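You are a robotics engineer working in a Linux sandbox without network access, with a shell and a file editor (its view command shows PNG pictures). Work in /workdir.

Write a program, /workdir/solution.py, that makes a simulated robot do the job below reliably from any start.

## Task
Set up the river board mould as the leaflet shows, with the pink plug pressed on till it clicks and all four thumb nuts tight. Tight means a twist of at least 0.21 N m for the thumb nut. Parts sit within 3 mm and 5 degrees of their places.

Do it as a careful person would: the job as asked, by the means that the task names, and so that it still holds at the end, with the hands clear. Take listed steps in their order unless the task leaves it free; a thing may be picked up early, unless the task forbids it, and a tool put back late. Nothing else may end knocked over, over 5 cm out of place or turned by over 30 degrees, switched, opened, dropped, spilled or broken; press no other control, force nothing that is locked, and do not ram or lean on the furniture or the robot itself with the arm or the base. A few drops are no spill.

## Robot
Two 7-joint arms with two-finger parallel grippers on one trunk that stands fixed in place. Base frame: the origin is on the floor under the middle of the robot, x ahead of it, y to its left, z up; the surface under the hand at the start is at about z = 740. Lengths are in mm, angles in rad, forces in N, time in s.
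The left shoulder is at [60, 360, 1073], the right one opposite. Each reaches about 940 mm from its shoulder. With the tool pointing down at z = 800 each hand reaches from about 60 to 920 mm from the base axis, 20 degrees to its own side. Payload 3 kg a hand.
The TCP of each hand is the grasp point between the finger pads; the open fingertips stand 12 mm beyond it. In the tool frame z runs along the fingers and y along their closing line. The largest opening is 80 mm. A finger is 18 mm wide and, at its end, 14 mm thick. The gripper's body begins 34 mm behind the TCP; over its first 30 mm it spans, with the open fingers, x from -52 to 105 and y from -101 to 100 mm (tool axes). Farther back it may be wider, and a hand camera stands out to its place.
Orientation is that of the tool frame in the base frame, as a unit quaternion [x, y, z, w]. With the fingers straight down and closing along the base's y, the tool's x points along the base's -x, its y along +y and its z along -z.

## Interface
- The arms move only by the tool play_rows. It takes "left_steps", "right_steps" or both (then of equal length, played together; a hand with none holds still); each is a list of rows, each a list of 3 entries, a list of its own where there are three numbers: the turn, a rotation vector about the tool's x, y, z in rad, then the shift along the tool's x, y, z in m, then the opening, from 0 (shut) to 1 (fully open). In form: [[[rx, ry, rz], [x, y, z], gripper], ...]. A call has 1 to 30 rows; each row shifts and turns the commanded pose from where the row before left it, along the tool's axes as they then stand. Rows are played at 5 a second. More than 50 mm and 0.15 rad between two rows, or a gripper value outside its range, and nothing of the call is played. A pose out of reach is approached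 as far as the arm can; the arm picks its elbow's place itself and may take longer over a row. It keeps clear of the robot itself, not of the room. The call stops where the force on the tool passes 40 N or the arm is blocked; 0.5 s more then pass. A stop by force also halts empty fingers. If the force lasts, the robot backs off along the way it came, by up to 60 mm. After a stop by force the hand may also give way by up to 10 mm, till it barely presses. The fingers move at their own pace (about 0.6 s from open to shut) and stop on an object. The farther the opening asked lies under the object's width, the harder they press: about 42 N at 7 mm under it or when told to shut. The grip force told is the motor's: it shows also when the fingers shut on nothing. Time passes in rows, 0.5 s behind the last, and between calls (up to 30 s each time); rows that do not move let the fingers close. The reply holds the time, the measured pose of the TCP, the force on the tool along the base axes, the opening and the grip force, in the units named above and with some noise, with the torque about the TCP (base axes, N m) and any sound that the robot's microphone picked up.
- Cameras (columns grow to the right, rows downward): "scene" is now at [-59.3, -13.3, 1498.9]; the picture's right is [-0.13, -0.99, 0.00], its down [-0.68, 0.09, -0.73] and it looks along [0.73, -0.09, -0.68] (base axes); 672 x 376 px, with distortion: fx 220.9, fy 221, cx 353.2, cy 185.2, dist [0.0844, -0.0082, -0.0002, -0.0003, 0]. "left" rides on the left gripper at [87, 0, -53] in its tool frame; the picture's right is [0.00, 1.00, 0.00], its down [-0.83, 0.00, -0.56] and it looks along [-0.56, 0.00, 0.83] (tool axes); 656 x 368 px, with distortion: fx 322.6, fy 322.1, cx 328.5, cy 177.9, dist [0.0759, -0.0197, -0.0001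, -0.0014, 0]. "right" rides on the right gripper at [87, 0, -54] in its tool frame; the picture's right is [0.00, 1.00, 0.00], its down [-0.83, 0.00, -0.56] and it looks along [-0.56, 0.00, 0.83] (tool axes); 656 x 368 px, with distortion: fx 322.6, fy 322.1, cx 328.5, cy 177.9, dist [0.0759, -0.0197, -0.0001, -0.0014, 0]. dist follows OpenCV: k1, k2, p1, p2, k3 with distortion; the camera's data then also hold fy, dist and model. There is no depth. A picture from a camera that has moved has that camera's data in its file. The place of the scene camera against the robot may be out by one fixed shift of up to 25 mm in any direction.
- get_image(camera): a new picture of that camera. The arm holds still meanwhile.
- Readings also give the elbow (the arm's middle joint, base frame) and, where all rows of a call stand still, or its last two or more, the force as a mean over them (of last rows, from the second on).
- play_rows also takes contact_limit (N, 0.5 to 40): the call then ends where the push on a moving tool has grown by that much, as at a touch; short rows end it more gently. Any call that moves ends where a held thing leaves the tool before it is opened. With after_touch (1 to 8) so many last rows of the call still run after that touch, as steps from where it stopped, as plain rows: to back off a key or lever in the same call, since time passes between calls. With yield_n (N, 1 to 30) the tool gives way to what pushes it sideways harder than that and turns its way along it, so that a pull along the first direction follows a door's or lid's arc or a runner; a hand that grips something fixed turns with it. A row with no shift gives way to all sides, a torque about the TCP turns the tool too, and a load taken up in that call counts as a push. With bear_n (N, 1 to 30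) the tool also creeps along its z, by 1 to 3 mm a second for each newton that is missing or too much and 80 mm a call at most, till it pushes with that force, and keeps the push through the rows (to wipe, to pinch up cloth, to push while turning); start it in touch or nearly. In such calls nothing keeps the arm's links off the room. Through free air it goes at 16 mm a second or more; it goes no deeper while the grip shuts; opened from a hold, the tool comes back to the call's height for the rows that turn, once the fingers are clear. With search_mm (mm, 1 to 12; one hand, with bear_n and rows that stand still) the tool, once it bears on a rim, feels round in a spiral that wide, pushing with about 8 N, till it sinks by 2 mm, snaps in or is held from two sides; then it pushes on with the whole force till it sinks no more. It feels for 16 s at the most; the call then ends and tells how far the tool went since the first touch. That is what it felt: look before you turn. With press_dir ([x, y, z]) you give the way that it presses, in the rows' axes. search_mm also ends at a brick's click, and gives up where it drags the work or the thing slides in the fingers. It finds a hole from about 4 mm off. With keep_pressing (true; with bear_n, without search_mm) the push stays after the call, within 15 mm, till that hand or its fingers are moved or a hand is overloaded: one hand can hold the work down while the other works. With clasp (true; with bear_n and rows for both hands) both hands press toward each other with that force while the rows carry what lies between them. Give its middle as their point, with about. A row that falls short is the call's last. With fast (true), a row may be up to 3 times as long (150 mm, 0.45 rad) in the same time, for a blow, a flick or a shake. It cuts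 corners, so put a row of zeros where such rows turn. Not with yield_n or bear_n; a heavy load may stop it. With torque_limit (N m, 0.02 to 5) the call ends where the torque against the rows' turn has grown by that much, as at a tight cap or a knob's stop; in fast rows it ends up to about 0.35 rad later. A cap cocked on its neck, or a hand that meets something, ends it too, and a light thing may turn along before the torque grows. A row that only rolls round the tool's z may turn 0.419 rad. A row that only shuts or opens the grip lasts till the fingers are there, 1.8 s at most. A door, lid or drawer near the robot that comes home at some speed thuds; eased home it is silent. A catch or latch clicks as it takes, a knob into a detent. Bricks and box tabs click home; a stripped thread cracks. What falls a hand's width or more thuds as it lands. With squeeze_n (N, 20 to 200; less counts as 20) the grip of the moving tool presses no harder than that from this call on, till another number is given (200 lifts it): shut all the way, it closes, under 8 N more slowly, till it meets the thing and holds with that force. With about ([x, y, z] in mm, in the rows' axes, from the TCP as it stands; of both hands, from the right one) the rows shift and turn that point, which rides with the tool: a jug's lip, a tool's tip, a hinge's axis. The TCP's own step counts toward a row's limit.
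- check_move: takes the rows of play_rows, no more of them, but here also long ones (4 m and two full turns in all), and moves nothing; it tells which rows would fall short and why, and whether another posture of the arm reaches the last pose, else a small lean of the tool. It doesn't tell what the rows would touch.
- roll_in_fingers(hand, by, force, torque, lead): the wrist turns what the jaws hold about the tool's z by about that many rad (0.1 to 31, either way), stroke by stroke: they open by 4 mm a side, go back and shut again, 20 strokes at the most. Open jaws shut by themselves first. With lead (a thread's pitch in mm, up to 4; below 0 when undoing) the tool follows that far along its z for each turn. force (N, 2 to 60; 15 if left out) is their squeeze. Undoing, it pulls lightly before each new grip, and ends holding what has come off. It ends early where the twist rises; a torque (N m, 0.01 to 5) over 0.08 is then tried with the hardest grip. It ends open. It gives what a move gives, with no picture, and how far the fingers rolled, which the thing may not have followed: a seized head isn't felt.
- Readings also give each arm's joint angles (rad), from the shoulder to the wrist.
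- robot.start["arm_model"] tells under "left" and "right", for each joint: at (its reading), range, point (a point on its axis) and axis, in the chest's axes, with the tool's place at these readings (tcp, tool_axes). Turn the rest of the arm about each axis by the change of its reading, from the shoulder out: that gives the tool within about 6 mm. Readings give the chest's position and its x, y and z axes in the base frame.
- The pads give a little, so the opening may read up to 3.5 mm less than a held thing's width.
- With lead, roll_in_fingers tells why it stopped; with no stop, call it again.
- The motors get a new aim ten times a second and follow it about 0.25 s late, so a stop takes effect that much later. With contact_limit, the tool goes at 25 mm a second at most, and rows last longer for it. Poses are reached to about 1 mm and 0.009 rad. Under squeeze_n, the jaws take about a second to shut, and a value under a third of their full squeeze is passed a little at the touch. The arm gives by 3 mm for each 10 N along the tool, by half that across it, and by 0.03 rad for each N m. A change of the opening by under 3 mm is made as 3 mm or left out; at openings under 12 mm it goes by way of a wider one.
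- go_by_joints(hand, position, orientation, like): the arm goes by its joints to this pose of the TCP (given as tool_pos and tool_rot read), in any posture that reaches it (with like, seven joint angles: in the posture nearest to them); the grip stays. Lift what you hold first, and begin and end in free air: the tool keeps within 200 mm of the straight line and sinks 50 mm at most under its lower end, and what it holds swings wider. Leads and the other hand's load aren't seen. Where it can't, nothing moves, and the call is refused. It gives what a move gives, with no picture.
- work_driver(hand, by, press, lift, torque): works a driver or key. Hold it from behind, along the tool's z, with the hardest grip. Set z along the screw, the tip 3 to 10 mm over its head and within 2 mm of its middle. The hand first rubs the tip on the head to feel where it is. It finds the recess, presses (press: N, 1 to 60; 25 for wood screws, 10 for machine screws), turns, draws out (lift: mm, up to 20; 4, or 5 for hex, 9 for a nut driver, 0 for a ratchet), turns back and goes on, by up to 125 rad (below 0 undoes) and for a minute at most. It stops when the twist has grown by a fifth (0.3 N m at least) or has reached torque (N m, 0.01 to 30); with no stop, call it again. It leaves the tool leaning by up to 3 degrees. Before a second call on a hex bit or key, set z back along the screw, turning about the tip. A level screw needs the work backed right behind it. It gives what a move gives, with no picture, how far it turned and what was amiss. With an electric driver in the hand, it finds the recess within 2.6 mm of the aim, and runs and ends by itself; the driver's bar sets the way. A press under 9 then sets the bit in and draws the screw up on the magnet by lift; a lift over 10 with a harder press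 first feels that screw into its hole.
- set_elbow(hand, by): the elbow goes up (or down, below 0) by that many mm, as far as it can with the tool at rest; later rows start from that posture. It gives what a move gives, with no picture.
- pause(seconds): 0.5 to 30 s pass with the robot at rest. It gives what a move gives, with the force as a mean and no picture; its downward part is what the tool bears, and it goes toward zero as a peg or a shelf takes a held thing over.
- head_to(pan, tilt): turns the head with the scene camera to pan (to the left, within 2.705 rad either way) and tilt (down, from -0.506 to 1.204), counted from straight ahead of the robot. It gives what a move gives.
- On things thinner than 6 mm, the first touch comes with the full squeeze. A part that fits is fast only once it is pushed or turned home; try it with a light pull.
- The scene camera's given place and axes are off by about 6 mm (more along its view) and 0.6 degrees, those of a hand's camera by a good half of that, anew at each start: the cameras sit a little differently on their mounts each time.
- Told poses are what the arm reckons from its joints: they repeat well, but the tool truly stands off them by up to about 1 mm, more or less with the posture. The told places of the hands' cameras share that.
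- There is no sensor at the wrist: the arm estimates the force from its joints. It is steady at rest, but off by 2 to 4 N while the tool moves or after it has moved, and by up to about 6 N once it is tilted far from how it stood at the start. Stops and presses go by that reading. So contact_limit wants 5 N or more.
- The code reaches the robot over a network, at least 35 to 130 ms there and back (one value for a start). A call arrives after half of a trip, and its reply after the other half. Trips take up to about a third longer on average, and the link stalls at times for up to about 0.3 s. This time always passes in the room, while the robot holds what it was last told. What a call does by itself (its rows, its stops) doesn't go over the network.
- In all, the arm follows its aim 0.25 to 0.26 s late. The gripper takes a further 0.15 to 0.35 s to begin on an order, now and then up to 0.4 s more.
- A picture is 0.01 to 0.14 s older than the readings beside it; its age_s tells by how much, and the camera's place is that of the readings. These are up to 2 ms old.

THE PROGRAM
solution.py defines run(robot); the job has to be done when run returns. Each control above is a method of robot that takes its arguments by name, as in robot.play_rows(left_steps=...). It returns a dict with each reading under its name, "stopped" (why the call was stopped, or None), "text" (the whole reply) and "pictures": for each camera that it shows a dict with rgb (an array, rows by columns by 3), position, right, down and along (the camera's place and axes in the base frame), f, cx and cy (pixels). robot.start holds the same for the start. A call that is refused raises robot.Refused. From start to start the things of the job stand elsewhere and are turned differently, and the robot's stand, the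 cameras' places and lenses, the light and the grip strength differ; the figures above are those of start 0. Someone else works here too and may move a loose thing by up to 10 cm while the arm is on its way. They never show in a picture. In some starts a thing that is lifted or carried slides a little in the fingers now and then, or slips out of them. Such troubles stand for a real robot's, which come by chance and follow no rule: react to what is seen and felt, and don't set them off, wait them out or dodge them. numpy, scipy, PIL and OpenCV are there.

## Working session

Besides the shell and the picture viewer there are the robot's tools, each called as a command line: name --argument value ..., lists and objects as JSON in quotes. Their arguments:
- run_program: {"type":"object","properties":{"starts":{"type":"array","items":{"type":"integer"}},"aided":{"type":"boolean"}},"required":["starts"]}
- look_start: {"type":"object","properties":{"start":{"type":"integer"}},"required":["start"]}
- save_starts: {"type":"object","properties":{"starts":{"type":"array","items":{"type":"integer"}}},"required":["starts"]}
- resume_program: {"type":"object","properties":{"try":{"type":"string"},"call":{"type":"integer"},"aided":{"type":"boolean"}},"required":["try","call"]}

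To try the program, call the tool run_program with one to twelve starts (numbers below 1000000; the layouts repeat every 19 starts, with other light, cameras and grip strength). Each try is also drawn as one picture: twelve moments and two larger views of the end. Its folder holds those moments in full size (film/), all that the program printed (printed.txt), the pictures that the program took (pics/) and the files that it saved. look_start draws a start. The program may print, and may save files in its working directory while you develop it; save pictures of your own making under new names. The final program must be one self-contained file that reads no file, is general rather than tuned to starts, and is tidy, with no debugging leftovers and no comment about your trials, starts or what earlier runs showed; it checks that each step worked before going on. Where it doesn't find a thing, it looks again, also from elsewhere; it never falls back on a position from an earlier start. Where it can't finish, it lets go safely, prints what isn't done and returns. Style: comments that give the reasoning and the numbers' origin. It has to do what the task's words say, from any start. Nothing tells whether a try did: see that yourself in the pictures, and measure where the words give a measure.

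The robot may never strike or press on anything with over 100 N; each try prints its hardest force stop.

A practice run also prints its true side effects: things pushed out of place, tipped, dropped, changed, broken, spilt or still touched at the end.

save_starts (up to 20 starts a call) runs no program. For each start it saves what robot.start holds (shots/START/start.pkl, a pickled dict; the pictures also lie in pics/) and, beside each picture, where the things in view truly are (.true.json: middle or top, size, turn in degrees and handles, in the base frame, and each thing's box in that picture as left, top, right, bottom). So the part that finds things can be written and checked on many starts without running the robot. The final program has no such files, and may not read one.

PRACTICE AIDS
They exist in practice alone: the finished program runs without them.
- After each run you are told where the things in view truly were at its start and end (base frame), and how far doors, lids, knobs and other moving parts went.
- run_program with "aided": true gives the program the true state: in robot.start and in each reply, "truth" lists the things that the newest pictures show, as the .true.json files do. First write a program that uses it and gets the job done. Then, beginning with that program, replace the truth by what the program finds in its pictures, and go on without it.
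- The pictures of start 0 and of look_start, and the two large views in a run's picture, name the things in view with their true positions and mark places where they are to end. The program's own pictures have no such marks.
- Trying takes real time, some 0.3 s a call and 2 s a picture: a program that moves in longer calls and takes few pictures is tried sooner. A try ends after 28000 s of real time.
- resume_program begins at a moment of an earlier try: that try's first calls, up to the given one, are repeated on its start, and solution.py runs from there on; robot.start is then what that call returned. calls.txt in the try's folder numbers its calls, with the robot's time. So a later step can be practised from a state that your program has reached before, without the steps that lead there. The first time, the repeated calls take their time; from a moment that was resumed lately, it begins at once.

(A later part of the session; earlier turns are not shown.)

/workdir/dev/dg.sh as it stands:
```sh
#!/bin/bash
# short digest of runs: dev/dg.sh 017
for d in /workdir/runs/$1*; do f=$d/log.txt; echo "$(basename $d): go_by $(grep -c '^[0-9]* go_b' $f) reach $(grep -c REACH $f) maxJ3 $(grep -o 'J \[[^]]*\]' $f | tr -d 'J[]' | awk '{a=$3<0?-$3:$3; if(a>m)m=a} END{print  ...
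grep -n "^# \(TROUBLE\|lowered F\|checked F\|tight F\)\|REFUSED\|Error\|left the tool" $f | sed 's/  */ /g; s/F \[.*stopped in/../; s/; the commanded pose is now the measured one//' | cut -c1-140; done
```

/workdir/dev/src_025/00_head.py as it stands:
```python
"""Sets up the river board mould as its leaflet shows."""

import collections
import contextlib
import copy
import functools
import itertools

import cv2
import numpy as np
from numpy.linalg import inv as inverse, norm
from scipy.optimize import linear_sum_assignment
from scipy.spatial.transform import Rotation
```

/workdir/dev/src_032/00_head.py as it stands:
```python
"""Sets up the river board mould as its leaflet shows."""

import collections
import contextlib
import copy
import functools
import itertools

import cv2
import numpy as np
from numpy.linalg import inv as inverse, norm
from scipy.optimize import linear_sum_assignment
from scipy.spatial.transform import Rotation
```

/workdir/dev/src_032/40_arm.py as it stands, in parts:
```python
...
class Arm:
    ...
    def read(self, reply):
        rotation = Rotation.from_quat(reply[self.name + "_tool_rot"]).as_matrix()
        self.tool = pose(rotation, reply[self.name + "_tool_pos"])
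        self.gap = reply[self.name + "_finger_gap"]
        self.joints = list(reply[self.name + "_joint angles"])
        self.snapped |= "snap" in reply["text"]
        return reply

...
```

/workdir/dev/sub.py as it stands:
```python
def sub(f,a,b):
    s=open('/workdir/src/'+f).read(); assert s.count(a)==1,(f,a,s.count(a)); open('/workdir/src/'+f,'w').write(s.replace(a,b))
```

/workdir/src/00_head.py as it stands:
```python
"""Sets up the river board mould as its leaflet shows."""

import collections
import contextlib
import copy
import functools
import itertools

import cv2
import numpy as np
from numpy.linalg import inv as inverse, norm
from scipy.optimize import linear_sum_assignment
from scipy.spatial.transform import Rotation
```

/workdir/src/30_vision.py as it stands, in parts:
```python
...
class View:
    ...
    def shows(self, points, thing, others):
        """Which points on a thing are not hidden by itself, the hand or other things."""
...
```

run_program --starts '[46,47,50,51,52,54]'

```text
start 46: the program ran to its end; ended at 1618 s after 533 calls; force stops 0; side effects: none; picture: runs/034_start46/film.png
truly, at the start (base frame, mm): mould base middle [728.0, -125.0, 792.0], turned -89.0 degrees; long wall middle [771.0, 62.0, 770.0], turned -179.0 degrees; end wall middle [840.0, 192.0, 770.0], turned -89.0 degrees; walnut slab middle [745.0, 124.0, 762.0], turned 1.0 degrees; press block middle [690.0, 190.0, 760.0], turned -89.0 degrees; clamp bar middle [814.0, 247.0, 765.0], turned -89.0 degrees; long wall middle [776.0, -310.0, 770.0], turned 1.0 degrees; end wall middle [847.0, -438.0, 770.0], turned -89.0 degrees; maple slab middle [752.0, -374.0, 762.0], turned -179.0 degrees; press block middle [697.0, -440.0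, 760.0], turned -89.0 degrees; clamp bar middle [823.0, -493.0, 765.0], turned -89.0 degrees; thick washer middle [778.0, 304.0, 761.0], turned -89.0 degrees; thick washer middle [843.0, 305.0, 761.0], turned -89.0 degrees; thick washer middle [789.0, -552.0, 761.0], turned -89.0 degrees; thick washer middle [854.0, -551.0, 761.0], turned -89.0 degrees; thumb nut middle [686.0, 247.0, 760.0], turned 1.0 degrees
truly, at the end (base frame, mm): mould base middle [727.0, -125.0, 792.0], turned -89.0 degrees; long wall middle [659.0, -126.0, 790.0], turned -89.0 degrees; end wall middle [724.0, -9.0, 790.0], turned -89.0 degrees; walnut slab middle [692.0, -126.0, 782.0], turned -90.0 degrees; press block middle [726.0, -69.0, 800.0], turned -89.0 degrees; clamp bar middle [726.0, -70.0, 813.0], turned -89.0 degrees; long wall middle [794.0, -124.0, 790.0], turned 91.0 degrees; end wall middle [728.0, -240.0, 790.0], turned -89.0 degrees; maple slab middle [761.0, -125.0, 782.0], turned 91.0 degrees; press block middle [727.0, -180.0, 800.0], turned -89.0 degrees; clamp bar middle [727.0, -180.0, 813.0], turned -89.0 degrees; thick washer middle [659.0, -70.0, 819.0], turned -119.0 degrees; thick washer middle [660.0, -180.0, 819.0], turned -134.0 degrees; thick washer middle [794.0, -180.0, 819.0], turned -50.0 degrees; thick washer middle [793.0, -69.0, 819.0], turned -50.0 degrees; thumb nut middle [659.0, -70.0, 829.0], turned -60.0 degrees
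Trying again: the press block is not where it was.
The mould is set up.

start 47: the program ran to its end; ended at 1571 s after 495 calls; force stops 0; side effects: none; picture: runs/034_start47/film.png
truly, at the start (base frame, mm): mould base middle [719.0, -124.0, 792.0], turned -90.0 degrees; long wall middle [765.0, 62.0, 770.0], turned 180.0 degrees; end wall middle [836.0, 190.0, 770.0], turned -90.0 degrees; walnut slab middle [741.0, 125.0, 762.0], turned 0.0 degrees; press block middle [686.0, 191.0, 760.0], turned -90.0 degrees; clamp bar middle [812.0, 245.0, 765.0], turned -90.0 degrees; long wall middle [763.0, -310.0, 770.0], turned 0.0 degrees; end wall middle [832.0, -440.0, 770.0], turned -90.0 degrees; maple slab middle [737.0, -373.0, 762.0], turned 180.0 degrees; press block middle [682.0, -439.0, 760.0], turned -90.0 degrees; clamp bar middle [806.0, -495.0, 765.0], turned -90.0 degrees; thick washer middle [777.0, 304.0, 761.0], turned -90.0 degrees; thick washer middle [842.0, 303.0, 761.0], turned -90.0 degrees; thick washer middle [771.0, -552.0, 761.0], turned -90.0 degrees; thick washer middle [836.0, -553.0, 761.0], turned -90.0 degrees; thumb nut middle [684.0, 248.0, 760.0], turned 0.0 degrees
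truly, at the end (base frame, mm): mould base middle [717.0, -124.0, 792.0], turned -90.0 degrees; long wall middle [650.0, -124.0, 790.0], turned -90.0 degrees; end wall middle [718.0, -8.0, 790.0], turned -90.0 degrees; walnut slab middle [682.0, -124.0, 782.0], turned -90.0 degrees; press block middle [717.0, -69.0, 800.0], turned -91.0 degrees; clamp bar middle [717.0, -70.0, 813.0], turned -90.0 degrees; long wall middle [784.0, -124.0, 790.0], turned 90.0 degrees; end wall middle [717.0, -240.0, 790.0], turned -90.0 degrees; maple slab middle [751.0, -125.0, 782.0], turned 90.0 degrees; press block middle [716.0, -180.0, 800.0], turned -91.0 degrees; clamp bar middle [717.0, -179.0, 813.0], turned -90.0 degrees; thick washer middle [651.0, -69.0, 819.0], turned -121.0 degrees; thick washer middle [649.0, -178.0, 819.0], turned -136.0 degrees; thick washer middle [784.0, -180.0, 819.0], turned -57.0 degrees; thick washer middle [784.0, -70.0, 819.0], turned -40.0 degrees; thumb nut middle [784.0, -70.0, 829.0], turned -150.0 degrees
The mould is set up.

start 50: the program ran to its end; ended at 1635 s after 529 calls; force stops 0; side effects: none; picture: runs/034_start50/film.png
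truly, at the start (base frame, mm): mould base middle [706.0, -121.0, 792.0], turned -87.0 degrees; long wall middle [740.0, 68.0, 770.0], turned -177.0 degrees; end wall middle [803.0, 200.0, 770.0], turned -87.0 degrees; walnut slab middle [712.0, 129.0, 762.0], turned 3.0 degrees; press block middle [653.0, 192.0, 760.0], turned -87.0 degrees; clamp bar middle [774.0, 254.0, 765.0], turned -87.0 degrees; long wall middle [762.0, -304.0, 770.0], turned 3.0 degrees; end wall middle [839.0, -429.0, 770.0], turned -87.0 degrees; maple slab middle [741.0, -368.0, 762.0], turned -177.0 degrees; press block middle [690.0, -437.0, 760.0], turned -87.0 degrees; clamp bar middle [818.0, -485.0, 765.0], turned -87.0 degrees; thick washer middle [736.0, 310.0, 761.0], turned -87.0 degrees; thick washer middle [801.0, 314.0, 761.0], turned -87.0 degrees; thick washer middle [786.0, -545.0, 761.0], turned -87.0 degrees; thick washer middle [851.0, -541.0, 761.0], turned -87.0 degrees; thumb nut middle [647.0, 248.0, 760.0], turned 3.0 degrees
truly, at the end (base frame, mm): mould base middle [702.0, -120.0, 792.0], turned -88.0 degrees; long wall middle [635.0, -121.0, 790.0], turned -88.0 degrees; end wall middle [698.0, -4.0, 790.0], turned -89.0 degrees; walnut slab middle [668.0, -122.0, 782.0], turned -88.0 degrees; press block middle [704.0, -175.0, 800.0], turned 93.0 degrees; clamp bar middle [700.0, -65.0, 813.0], turned -88.0 degrees; long wall middle [770.0, -118.0, 790.0], turned 92.0 degrees; end wall middle [707.0, -236.0, 790.0], turned -89.0 degrees; maple slab middle [735.0, -120.0, 782.0], turned 92.0 degrees; press block middle [700.0, -64.0, 800.0], turned -88.0 degrees; clamp bar middle [703.0, -175.0, 813.0], turned -88.0 degrees; thick washer middle [633.0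, -67.0, 819.0], turned -134.0 degrees; thick washer middle [637.0, -177.0, 819.0], turned -133.0 degrees; thick washer middle [768.0, -63.0, 819.0], turned -57.0 degrees; thick washer middle [770.0, -173.0, 819.0], turned -54.0 degrees; thumb nut middle [633.0, -67.0, 829.0], turned -58.0 degrees
Trying again: the part slipped out of the left hand.
The mould is set up.

start 51: the program ran to its end; ended at 1658 s after 572 calls; force stops 0; side effects: none; picture: runs/034_start51/film.png
truly, at the start (base frame, mm): mould base middle [709.0, -176.0, 792.0], turned -91.0 degrees; long wall middle [759.0, 9.0, 770.0], turned 179.0 degrees; end wall middle [832.0, 136.0, 770.0], turned -91.0 degrees; walnut slab middle [736.0, 72.0, 762.0], turned -1.0 degrees; press block middle [682.0, 140.0, 760.0], turned -91.0 degrees; clamp bar middle [809.0, 192.0, 765.0], turned -91.0 degrees; long wall middle [750.0, -363.0, 770.0], turned -1.0 degrees; end wall middle [817.0, -494.0, 770.0], turned -91.0 degrees; maple slab middle [723.0, -426.0, 762.0], turned 179.0 degrees; press block middle [667.0, -490.0, 760.0], turned -91.0 degrees; clamp bar middle [790.0, -548.0, 765.0], turned -91.0 degrees; thick washer middle [775.0, 251.0, 761.0], turned -91.0 degrees; thick washer middle [840.0, 249.0, 761.0], turned -91.0 degrees; thick washer middle [754.0, -605.0, 761.0], turned -91.0 degrees; thick washer middle [819.0, -607.0, 761.0], turned -91.0 degrees; thumb nut middle [681.0, 197.0, 760.0], turned -1.0 degrees
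truly, at the end (base frame, mm): mould base middle [707.0, -176.0, 792.0], turned -92.0 degrees; long wall middle [640.0, -175.0, 790.0], turned -91.0 degrees; end wall middle [711.0, -60.0, 790.0], turned -91.0 degrees; walnut slab middle [673.0, -175.0, 782.0], turned -91.0 degrees; press block middle [706.0, -231.0, 800.0], turned -91.0 degrees; clamp bar middle [709.0, -121.0, 813.0], turned -91.0 degrees; long wall middle [775.0, -177.0, 790.0], turned 89.0 degrees; end wall middle [705.0, -292.0, 790.0], turned -91.0 degrees; maple slab middle [741.0, -177.0, 782.0], turned 89.0 degrees; press block middle [708.0, -121.0, 800.0], turned -91.0 degrees; clamp bar middle [705.0, -231.0, 813.0], turned -91.0 degrees; thick washer middle [642.0, -119.0, 819.0], turned -136.0 degrees; thick washer middle [639.0, -229.0, 819.0], turned -137.0 degrees; thick washer middle [777.0, -123.0, 819.0], turned -55.0 degrees; thick washer middle [773.0, -233.0, 819.0], turned -41.0 degrees; thumb nut middle [642.0, -119.0, 829.0], turned -58.0 degrees
Trying again: the washer would not go in.
The mould is set up.

start 52: the program ran to its end; ended at 1700 s after 559 calls; force stops 0; side effects: none; picture: runs/034_start52/film.png
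truly, at the start (base frame, mm): mould base middle [712.0, -151.0, 792.0], turned -92.0 degrees; long wall middle [765.0, 33.0, 770.0], turned 178.0 degrees; end wall middle [840.0, 159.0, 770.0], turned -92.0 degrees; walnut slab middle [743.0, 97.0, 762.0], turned -2.0 degrees; press block middle [690.0, 165.0, 760.0], turned -92.0 degrees; clamp bar middle [817.0, 215.0, 765.0], turned -92.0 degrees; long wall middle [750.0, -338.0, 770.0], turned -2.0 degrees; end wall middle [814.0, -470.0, 770.0], turned -92.0 degrees; maple slab middle [722.0, -401.0, 762.0], turned 178.0 degrees; press block middle [664.0, -464.0, 760.0], turned -92.0 degrees; clamp bar middle [787.0, -524.0, 765.0], turned -92.0 degrees; thick washer middle [785.0, 275.0, 761.0], turned -92.0 degrees; thick washer middle [850.0, 272.0, 761.0], turned -92.0 degrees; thick washer middle [750.0, -581.0, 761.0], turned -92.0 degrees; thick washer middle [815.0, -583.0, 761.0], turned -92.0 degrees; thumb nut middle [690.0, 223.0, 760.0], turned -2.0 degrees
truly, at the end (base frame, mm): mould base middle [711.0, -151.0, 792.0], turned -93.0 degrees; long wall middle [643.0, -147.0, 790.0], turned -92.0 degrees; end wall middle [716.0, -35.0, 790.0], turned -92.0 degrees; walnut slab middle [676.0, -150.0, 782.0], turned -93.0 degrees; press block middle [713.0, -96.0, 800.0], turned -93.0 degrees; clamp bar middle [713.0, -96.0, 813.0], turned -93.0 degrees; long wall middle [778.0, -153.0, 790.0], turned 87.0 degrees; end wall middle [706.0, -267.0, 790.0], turned -93.0 degrees; maple slab middle [745.0, -152.0, 782.0], turned 87.0 degrees; press block middle [708.0, -206.0, 800.0], turned -92.0 degrees; clamp bar middle [708.0, -206.0, 813.0], turned -93.0 degrees; thick washer middle [647.0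, -93.0, 819.0], turned -123.0 degrees; thick washer middle [641.0, -202.0, 819.0], turned -138.0 degrees; thick washer middle [780.0, -99.0, 819.0], turned -57.0 degrees; thick washer middle [775.0, -209.0, 819.0], turned -62.0 degrees; thumb nut middle [780.0, -99.0, 829.0], turned -172.0 degrees
Trying again: the press block is not where it was.
Trying again: the press block lies off its place.
The mould is set up.

start 54: the program ran to its end; ended at 1609 s after 517 calls; force stops 0; side effects: none; picture: runs/034_start54/film.png
truly, at the start (base frame, mm): mould base middle [718.0, -155.0, 792.0], turned -93.0 degrees; long wall middle [773.0, 28.0, 770.0], turned 177.0 degrees; end wall middle [849.0, 154.0, 770.0], turned -93.0 degrees; walnut slab middle [751.0, 92.0, 762.0], turned -3.0 degrees; press block middle [700.0, 161.0, 760.0], turned -93.0 degrees; clamp bar middle [827.0, 210.0, 765.0], turned -93.0 degrees; long wall middle [753.0, -343.0, 770.0], turned -3.0 degrees; end wall middle [816.0, -475.0, 770.0], turned -93.0 degrees; maple slab middle [725.0, -405.0, 762.0], turned 177.0 degrees; press block middle [667.0, -468.0, 760.0], turned -93.0 degrees; clamp bar middle [789.0, -529.0, 765.0], turned -93.0 degrees; thick washer middle [795.0, 270.0, 761.0], turned -93.0 degrees; thick washer middle [860.0, 266.0, 761.0], turned -93.0 degrees; thick washer middle [816.0, -589.0, 761.0], turned -93.0 degrees; thumb nut middle [700.0, 219.0, 760.0], turned -3.0 degrees; thumb nut middle [726.0, 276.0, 760.0], turned -3.0 degrees
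truly, at the end (base frame, mm): mould base middle [716.0, -155.0, 792.0], turned -93.0 degrees; long wall middle [649.0, -152.0, 790.0], turned -93.0 degrees; end wall middle [722.0, -40.0, 790.0], turned -93.0 degrees; walnut slab middle [681.0, -154.0, 782.0], turned -93.0 degrees; press block middle [719.0, -101.0, 800.0], turned -93.0 degrees; clamp bar middle [720.0, -101.0, 813.0], turned -93.0 degrees; long wall middle [783.0, -159.0, 790.0], turned 87.0 degrees; end wall middle [711.0, -271.0, 790.0], turned -92.0 degrees; maple slab middle [750.0, -157.0, 782.0], turned 87.0 degrees; press block middle [713.0, -210.0, 800.0], turned -93.0 degrees; clamp bar middle [713.0, -211.0, 813.0], turned -93.0 degrees; thick washer middle [652.0, -96.0, 819.0], turned -123.0 degrees; thick washer middle [646.0, -206.0, 819.0], turned -139.0 degrees; thick washer middle [780.0, -214.0, 819.0], turned -56.0 degrees; thick washer middle [786.0, -104.0, 819.0], turned -52.0 degrees; thumb nut middle [786.0, -104.0, 829.0], turned -155.0 degrees
The mould is set up.
```

```bash
cd /workdir; dev/dg.sh 034; grep -h "# shows" runs/034*/log.txt | grep -v "\[0 0 0 0 0 0\] \[0 0 0 0 0 0\]"; grep -h "checked.*press" runs/034*/log.txt
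```

```text
034_start46: go_by 9 reach 0 maxJ3 0.9 tight 4 0 thuds
345:# TROUBLE take the press block is not where it was
034_start47: go_by 4 reach 0 maxJ3 0.8 tight 4 0 thuds
034_start50: go_by 5 reach 0 maxJ3 0.8 tight 4 1 thuds
345:206 play {left: 16} t 424.3 [663.4 0.7 886.4] .. row 10 (left hand): the held thing left the tool heard: thud
346:# TROUBLE fit_part the part slipped out of the left hand
034_start51: go_by 15 reach 0 maxJ3 0.7 tight 4 0 thuds
543:# lowered False rise 9.9 [ 2.17 0.4 11.93 0.11 -0.4 0.06]
564:# lowered False rise 9.9 [ 1.58 0.3 11.93 0.29 -0.04 0.05]
585:# lowered False rise 9.9 [ 1.11 0.91 11.83 -0.36 -0.45 -0.42]
586:# TROUBLE fit_part the washer would not go in
034_start52: go_by 9 reach 0 maxJ3 0.8 tight 4 0 thuds
377:# TROUBLE take the press block is not where it was
435:# checked False press block [-0.43 -2.5 -0.06 -0. -0. -0.12] sup 0.93
436:# TROUBLE fit_part the press block lies off its place
034_start54: go_by 6 reach 0 maxJ3 0.7 tight 4 0 thuds
# checked True press block [-0.42 -0.08  0.08 -0.   -0.   -0.07] sup 0.82
# checked True press block [-0.39  0.51  0.03  0.   -0.   -0.05] sup 0.95
# checked True press block [-0.15  0.47  0.04 -0.   -0.   -0.09] sup 0.98
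# checked True press block [-0.54 -0.33  0.03 -0.   -0.   -0.26] sup 0.89
# checked True press block [-0.65  0.18  0.08  0.   -0.    0.02] sup 0.95
# checked True press block [-0.09  0.18  0.1  -0.   -0.    0.79] sup 0.82
# checked True press block [-1.07  0.03  0.06  0.   -0.   -0.01] sup 0.93
# checked True press block [-0.8   0.25  0.06 -0.   -0.    0.64] sup 0.80
# checked True press block [-0.67 -0.15 -0.02 -0.    0.    0.45] sup 0.82
# checked False press block [-0.43 -2.5  -0.06 -0.   -0.   -0.12] sup 0.93
# checked True press block [ 0.13  0.19 -0.   -0.   -0.   -0.12] sup 0.93
# checked True press block [-0.23  0.17  0.05 -0.   -0.    0.24] sup 0.86
# checked True press block [-0.33 -0.49  0.07  0.   -0.   -0.16] sup 0.96
```

```bash
cd /workdir; sed -n 508,590p runs/034_start51/log.txt | grep -v "genexpr\|image" | sed 's/  */ /g; s/J \[[^]]*\]//' | cut -c1-150
```

```text
300 play {right: 5} t 556.2 [ 702.2 -229.2 922.9] F [-1.5 1.7 -2.8]  gap 30.3 0.1 
 fit 131 find_mould mould base 12 sup 0.95 [ 0.09 0.2 0.41 -0.01 -0.02 -0.07] 0.5s
# shows False -55.0 2 [0 0 0 0 0 0] [0 0 0 0 0 0]
# ==== washer [ 54. -429.] -> [67. 55.] right [0. 0. 9.] [13.74 -0. -0. ] 642.25
302 go_b {hand: left, position: [440.2, 450.1, 1033.1], like: [0.34, -0.14, 0.1, 2.37, 0.02, 0.92, 0.43], orientation: [0.0, 1.0, 0.0, 0.0]} t 557.9 [
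303 play {right: 12} t 560.9 [ 753.6 -605.8 886.7] F [-0.4 -0.7 -2.9]  gap 27.3 0.0 
 fit 132 approach washer 1 sup 1.00 [-0.28 0.23 0.04 0. -0. 0. ] 0.0s
305 play {right: 5} t 562.6 [ 753.4 -604.8 797.7] F [ 0.4 1. -2.4]  gap 27.3 0.0 
 fit 133 approach washer 1 sup 0.95 [-0.14 0.3 0.17 -0. -0. -0. ] 0.0s
307 play {right: 9, contact_limit: 10} t 565.0 [ 753.6 -605.2 769.9] F [ 0.8 0.6 -1.7]  gap 27.3 0.0 
308 play {right: 3} t 566.6 [ 753.5 -605.2 770. ] F [ 0.6 0.9 -1.2]  gap 15.9 42.6 
309 play {right: 11} t 569.4 [ 753.3 -605.2 886.5] F [-0.1 -0.3 -2.9]  gap 15.9 43.1 
# held [ 0.51 -0.04 0. 0. -0.21 -0. ] sup 0.91 0.94
311 play {right: 21} t 574.3 [ 790.4 -170.5 886.3] F [-0.5 -1.3 -1.7]  gap 15.6 42.9 
# held [ 0.83 -0.02 0.44 0.01 -0.2 -0. ] sup 0.72 0.91
 fit 138 find_mould mould base 12 sup 0.84 [-0.17 0.07 0.03 0.01 -0. -0.04] 0.4s
313 play {right: 7} t 576.8 [ 779.2 -121.8 850.4] F [-0.7 0.9 -2.4]  gap 15.6 43.0 
# held [ 1.9 0.01 2.02 0.03 0.17 -0. ] sup 0.09 0.93
 fit 141 find_mould mould base 12 sup 0.84 [ 0.15 -0.08 0.13 0.02 -0. -0.09] 0.5s
315 play {right: 3} t 578.5 [ 779.9 -121.9 846.8] F [-0.3 2.4 -2.8]  gap 15.6 43.0 
316 play {right: 10, contact_limit: 8} t 580.1 [ 780.9 -121.7 846.3] F [-0.2 3. -2.9]  gap 15.6 43.4 stopped in row 5 (right hand): TOUCH 
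317 play {right: 26} t 585.9 [ 781.7 -121.2 846.3] F [-1.2 1.9 6.6]  gap 15.6 43.3 
# wiggle at 94.3 moved [0.8 0.5 0. ]
# lowered False rise 9.9 [ 2.17 0.4 11.93 0.11 -0.4 0.06]
318 play {right: 6} t 587.7 [ 792.1 -170.2 886.2] F [-0.4 2.2 -2.2]  gap 15.6 43.2 
# held [ 1.9 0.01 2.02 0.04 0.16 -0. ] sup 0.91 0.91
 fit 144 find_mould mould base 12 sup 0.81 [-0. -0.11 0.16 0.01 0. 0.06] 0.3s
320 play {right: 6} t 589.9 [ 780.1 -121.5 852.4] F [-0.3 -0.1 -2.3]  gap 15.6 43.2 
# held [ 1.9 0.01 2.03 0.05 0.16 -0. ] sup 0.92 0.91
 fit 147 find_mould mould base 12 sup 0.88 [ 0.5 0.3 0.19 0. -0. 0.29] 1.0s
322 play {right: 3} t 592.1 [ 780.7 -121.4 846.8] F [-1.4 1.1 -0.9]  gap 15.6 43.1 
323 play {right: 3} t 593.3 [ 780.8 -121.6 848. ] F [-1.3 1.3 -2. ]  gap 15.6 42.4 
324 play {right: 3} t 594.4 [ 779.6 -121.2 847.7] F [-1. 1.4 -2.5]  gap 15.6 43.1 
325 play {right: 3} t 595.6 [ 779.5 -121.5 847.7] F [-1.2 2.2 -2.4]  gap 15.6 43.0 
326 play {right: 3} t 596.8 [ 780.4 -121.5 847.4] F [-0.5 2.2 -1.9]  gap 15.6 42.8 
327 play {right: 10, contact_limit: 8} t 598.5 [ 781.2 -121.4 846.3] F [-0.2 1.5 -1.5]  gap 15.6 43.2 stopped in row 6 (right hand): TOUCH 
328 play {right: 26} t 604.2 [ 781.6 -121.1 846.3] F [-0.2 1.5 5.9]  gap 15.6 43.5 
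# wiggle at 94.3 moved [0.4 0.3 0. ]
# lowered False rise 9.9 [ 1.58 0.3 11.93 0.29 -0.04 0.05]
329 play {right: 6} t 606.1 [ 792.7 -170. 886.2] F [-0.4 0.1 -1.1]  gap 15.6 43.2 
# held [ 1.89 -0.03 2.03 0.06 0.16 -0. ] sup 0.94 0.94
 fit 150 find_mould mould base 12 sup 0.83 [-0.02 0.08 0.11 0. -0. 0.05] 0.3s
331 play {right: 7} t 608.5 [ 780.8 -121.5 852.4] F [-1. 1.2 -1.3]  gap 15.6 43.5 
# held [ 1.88 0.04 2.03 0.05 0.17 -0. ] sup 0.92 0.92
 fit 153 find_mould mould base 12 sup 0.89 [ 0.09 -0.24 0.27 0.01 -0. -0.14] 0.7s
333 play {right: 3} t 610.4 [ 780.9 -121.2 846.9] F [-3.2 -0.4 0. ]  gap 15.6 43.2 
334 play {right: 3} t 611.6 [ 779.7 -122.1 847.8] F [-3. -0.1 -0.2]  gap 15.6 42.9 
335 play {right: 3} t 612.8 [ 780.5 -121.2 847.9] F [-2.5 -0.3 -0.6]  gap 15.6 42.6 
336 play {right: 3} t 613.9 [ 779.7 -122.2 847.6] F [-1.5 0.1 -2.6]  gap 15.6 42.8 
337 play {right: 3} t 615.1 [ 780.2 -121.1 847.7] F [-1.5 0.3 -3.2]  gap 15.6 43.1 
338 play {right: 10, contact_limit: 8} t 616.9 [ 780.7 -121. 846.2] F [-1.7 0.9 -2.9]  gap 15.6 43.3 stopped in row 6 (right hand): TOUCH 
339 play {right: 26} t 622.6 [ 781.2 -120.7 846.2] F [-1.2 1.7 6.2]  gap 15.6 42.7 
# wiggle at 94.2 moved [0.5 0.3 0. ]
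# lowered False rise 9.9 [ 1.11 0.91 11.83 -0.36 -0.45 -0.42]
# TROUBLE fit_part the washer would not go in
340 play {right: 6} t 624.4 [ 780.3 -121.4 882.7] F [ 1.1 1.2 -5.2]  gap 15.6 43.3 
341 play {right: 19} t 628.7 [ 756.1 -605.6 778.9] F [-1.3 -0.8 -2.9]  gap 15.6 42.6 
342 play {right: 3} t 629.9 [ 755.2 -605.2 784.2] F [-1.1 -0.6 -3.3]  gap 15.6 43.0 
343 play {right: 9, contact_limit: 8} t 632.2 [ 755.6 -605.3 773.2] F [-2.1 -0.5 2.7]  gap 15.6 43.4 
```

```bash
cd /workdir; sed -n 394,436p runs/034_start52/log.txt | grep -v "genexpr\|image" | sed 's/  */ /g; s/J \[[^]]*\]//' | cut -c1-150
```

```text
# stock 21s [ 712.39 -150.2 751.23 0. 0. -2.42] {} [ 2.38 -2.16 0.62 0.07 -0.31 0.12] [-4.28 4.02 2.64 -0.26 -0.27 -0.35]
# clam[91,-370,8,0] clam[89,370,8,0] thum[-14,-431,0,0] thum[-37,-372,0,0] thum[-16,431,0,0] thum[-39,372,1,0] wash[56,-428,8,0] wash[121,-428,8,0] wa
# ==== press block [-48. 249.] -> [ 0. 55.5] right [-5. 0. 16.] [-2.42 0. 0. ] 558.92
239 play {left: 22} t 501.2 [ 441.5 451.3 1032.8] F [ 2.7 -2. -1.2]  gap 80.1 0.1 
240 play {right: 18} t 505.4 [668.6 100.1 883.5] F [ 1.1 -0.3 -1.4]  gap 34.3 0.0 
241 play {right: 3} t 506.6 [670.7 100.9 886.6] F [ 1.4 0.4 -1.7]  gap 34.3 0.1 
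 fit 96 approach press block 1 sup 1.00 [-0.19 0.72 0.28 0. -0. -0.04] 0.0s
243 play {right: 5} t 508.5 [670.4 101. 795.1] F [2.7 0.2 0. ]  gap 34.3 0.0 
 fit 97 approach press block 1 sup 1.00 [ 0.23 -0.24 0.25 -0. -0. 0.02] 0.0s
245 play {right: 9, contact_limit: 10} t 511.0 [671.1 101.2 767.2] F [1.6 0.2 0.7]  gap 34.3 0.0 
246 play {right: 3} t 512.7 [671.1 101.2 767.2] F [1.5 0.3 0.9]  gap 23.1 37.0 
247 play {right: 11} t 515.5 [670.2 101.2 886.6] F [ 2. -0.1 -1.5]  gap 23.1 37.0 
# held [ 0.39 -0.14 -0.1 -0. 0.28 -0.05] sup 0.93 1.00
249 play {right: 13} t 518.9 [ 672.1 -142.4 886.2] F [ 1.4 0.5 -0.7]  gap 23.1 37.3 
# held [ 0.34 -0.15 -0.12 -0.03 0.28 -0.07] sup 1.00 1.00
 fit 102 find_mould mould base 9 sup 0.98 [-0.36 -0.41 -0.11 0. -0. 0.11] 0.3s
251 play {right: 8} t 521.5 [709.2 -94.6 832.9] F [ 0.8 -0.8 0.3]  gap 23.1 36.5 
# held [ 0.3 -0.15 -0.11 -0.06 0.27 -0.02] sup 1.00 1.00
 fit 105 find_mould mould base 9 sup 0.96 [-0.02 0.11 0.01 -0.01 -0. -0.02] 0.5s
253 play {right: 3} t 523.4 [709.2 -94.6 826.8] F [ 1.6 -0.3 1. ]  gap 23.1 36.8 
254 play {right: 16, contact_limit: 8} t 527.2 [709.8 -94. 807.3] F [ 1.8 -0.9 3.1]  gap 23.1 37.6 
# lowered True rise 16.0 [ 0.54 0.71 0.17 -0.05 -0.07 -0.05]
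255 play {right: 3} t 528.5 [708.5 -94.5 807.4] F [1.2 0. 3.3]  gap 23.1 36.5 
256 play {right: 3} t 529.7 [709.5 -94.6 807.2] F [ 0.2 -0.6 3.6]  gap 23.1 36.9 
257 play {right: 3} t 531.3 [709.3 -94.6 806.3] F [ 0.7 -0.1 1.5]  gap 30.1 0.1 
258 play {right: 8} t 533.5 [709.7 -94.8 886.5] F [ 0.4 -0.3 0.3]  gap 30.1 0.0 
259 play {right: 5} t 535.1 [ 686.9 -150.7 953.8] F [ 1.6 -0.3 -1.5]  gap 30.1 0.0 
 fit 106 find_mould mould base 9 sup 0.97 [-0.31 0.28 -0.14 0.01 -0. -0.04] 0.3s
 fit 107 lies_at press block 1 sup 0.93 [-0.43 -2.5 -0.06 -0. -0. -0.12] 0.0s
# checked False press block [-0.43 -2.5 -0.06 -0. -0. -0.12] sup 0.93
# TROUBLE fit_part the press block lies off its place
```

```bash
cd /workdir; python3 - <<'E'
exec(open('dev/sub.py').read())
sub('00_head.py','''"""Sets up the river board mould as its leaflet shows."""
''','''"""Sets up the river board mould as its leaflet shows.

The hand cameras find the parts by their outlines. Each part is then taken, seen again in the
fingers together with the mould, lowered by feel and checked where it lies. After any trouble the
robot lets go, looks over the bench anew and repeats the step.
"""
''')
E
awk 'length>100' src/*.py; dev/build.sh dev/log.py dev/x3.py; df -h /workdir | tail -1
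```

```text
1826 solution.py
imports ok
/dev/vda        252G  4.2G   78G   6% /
```

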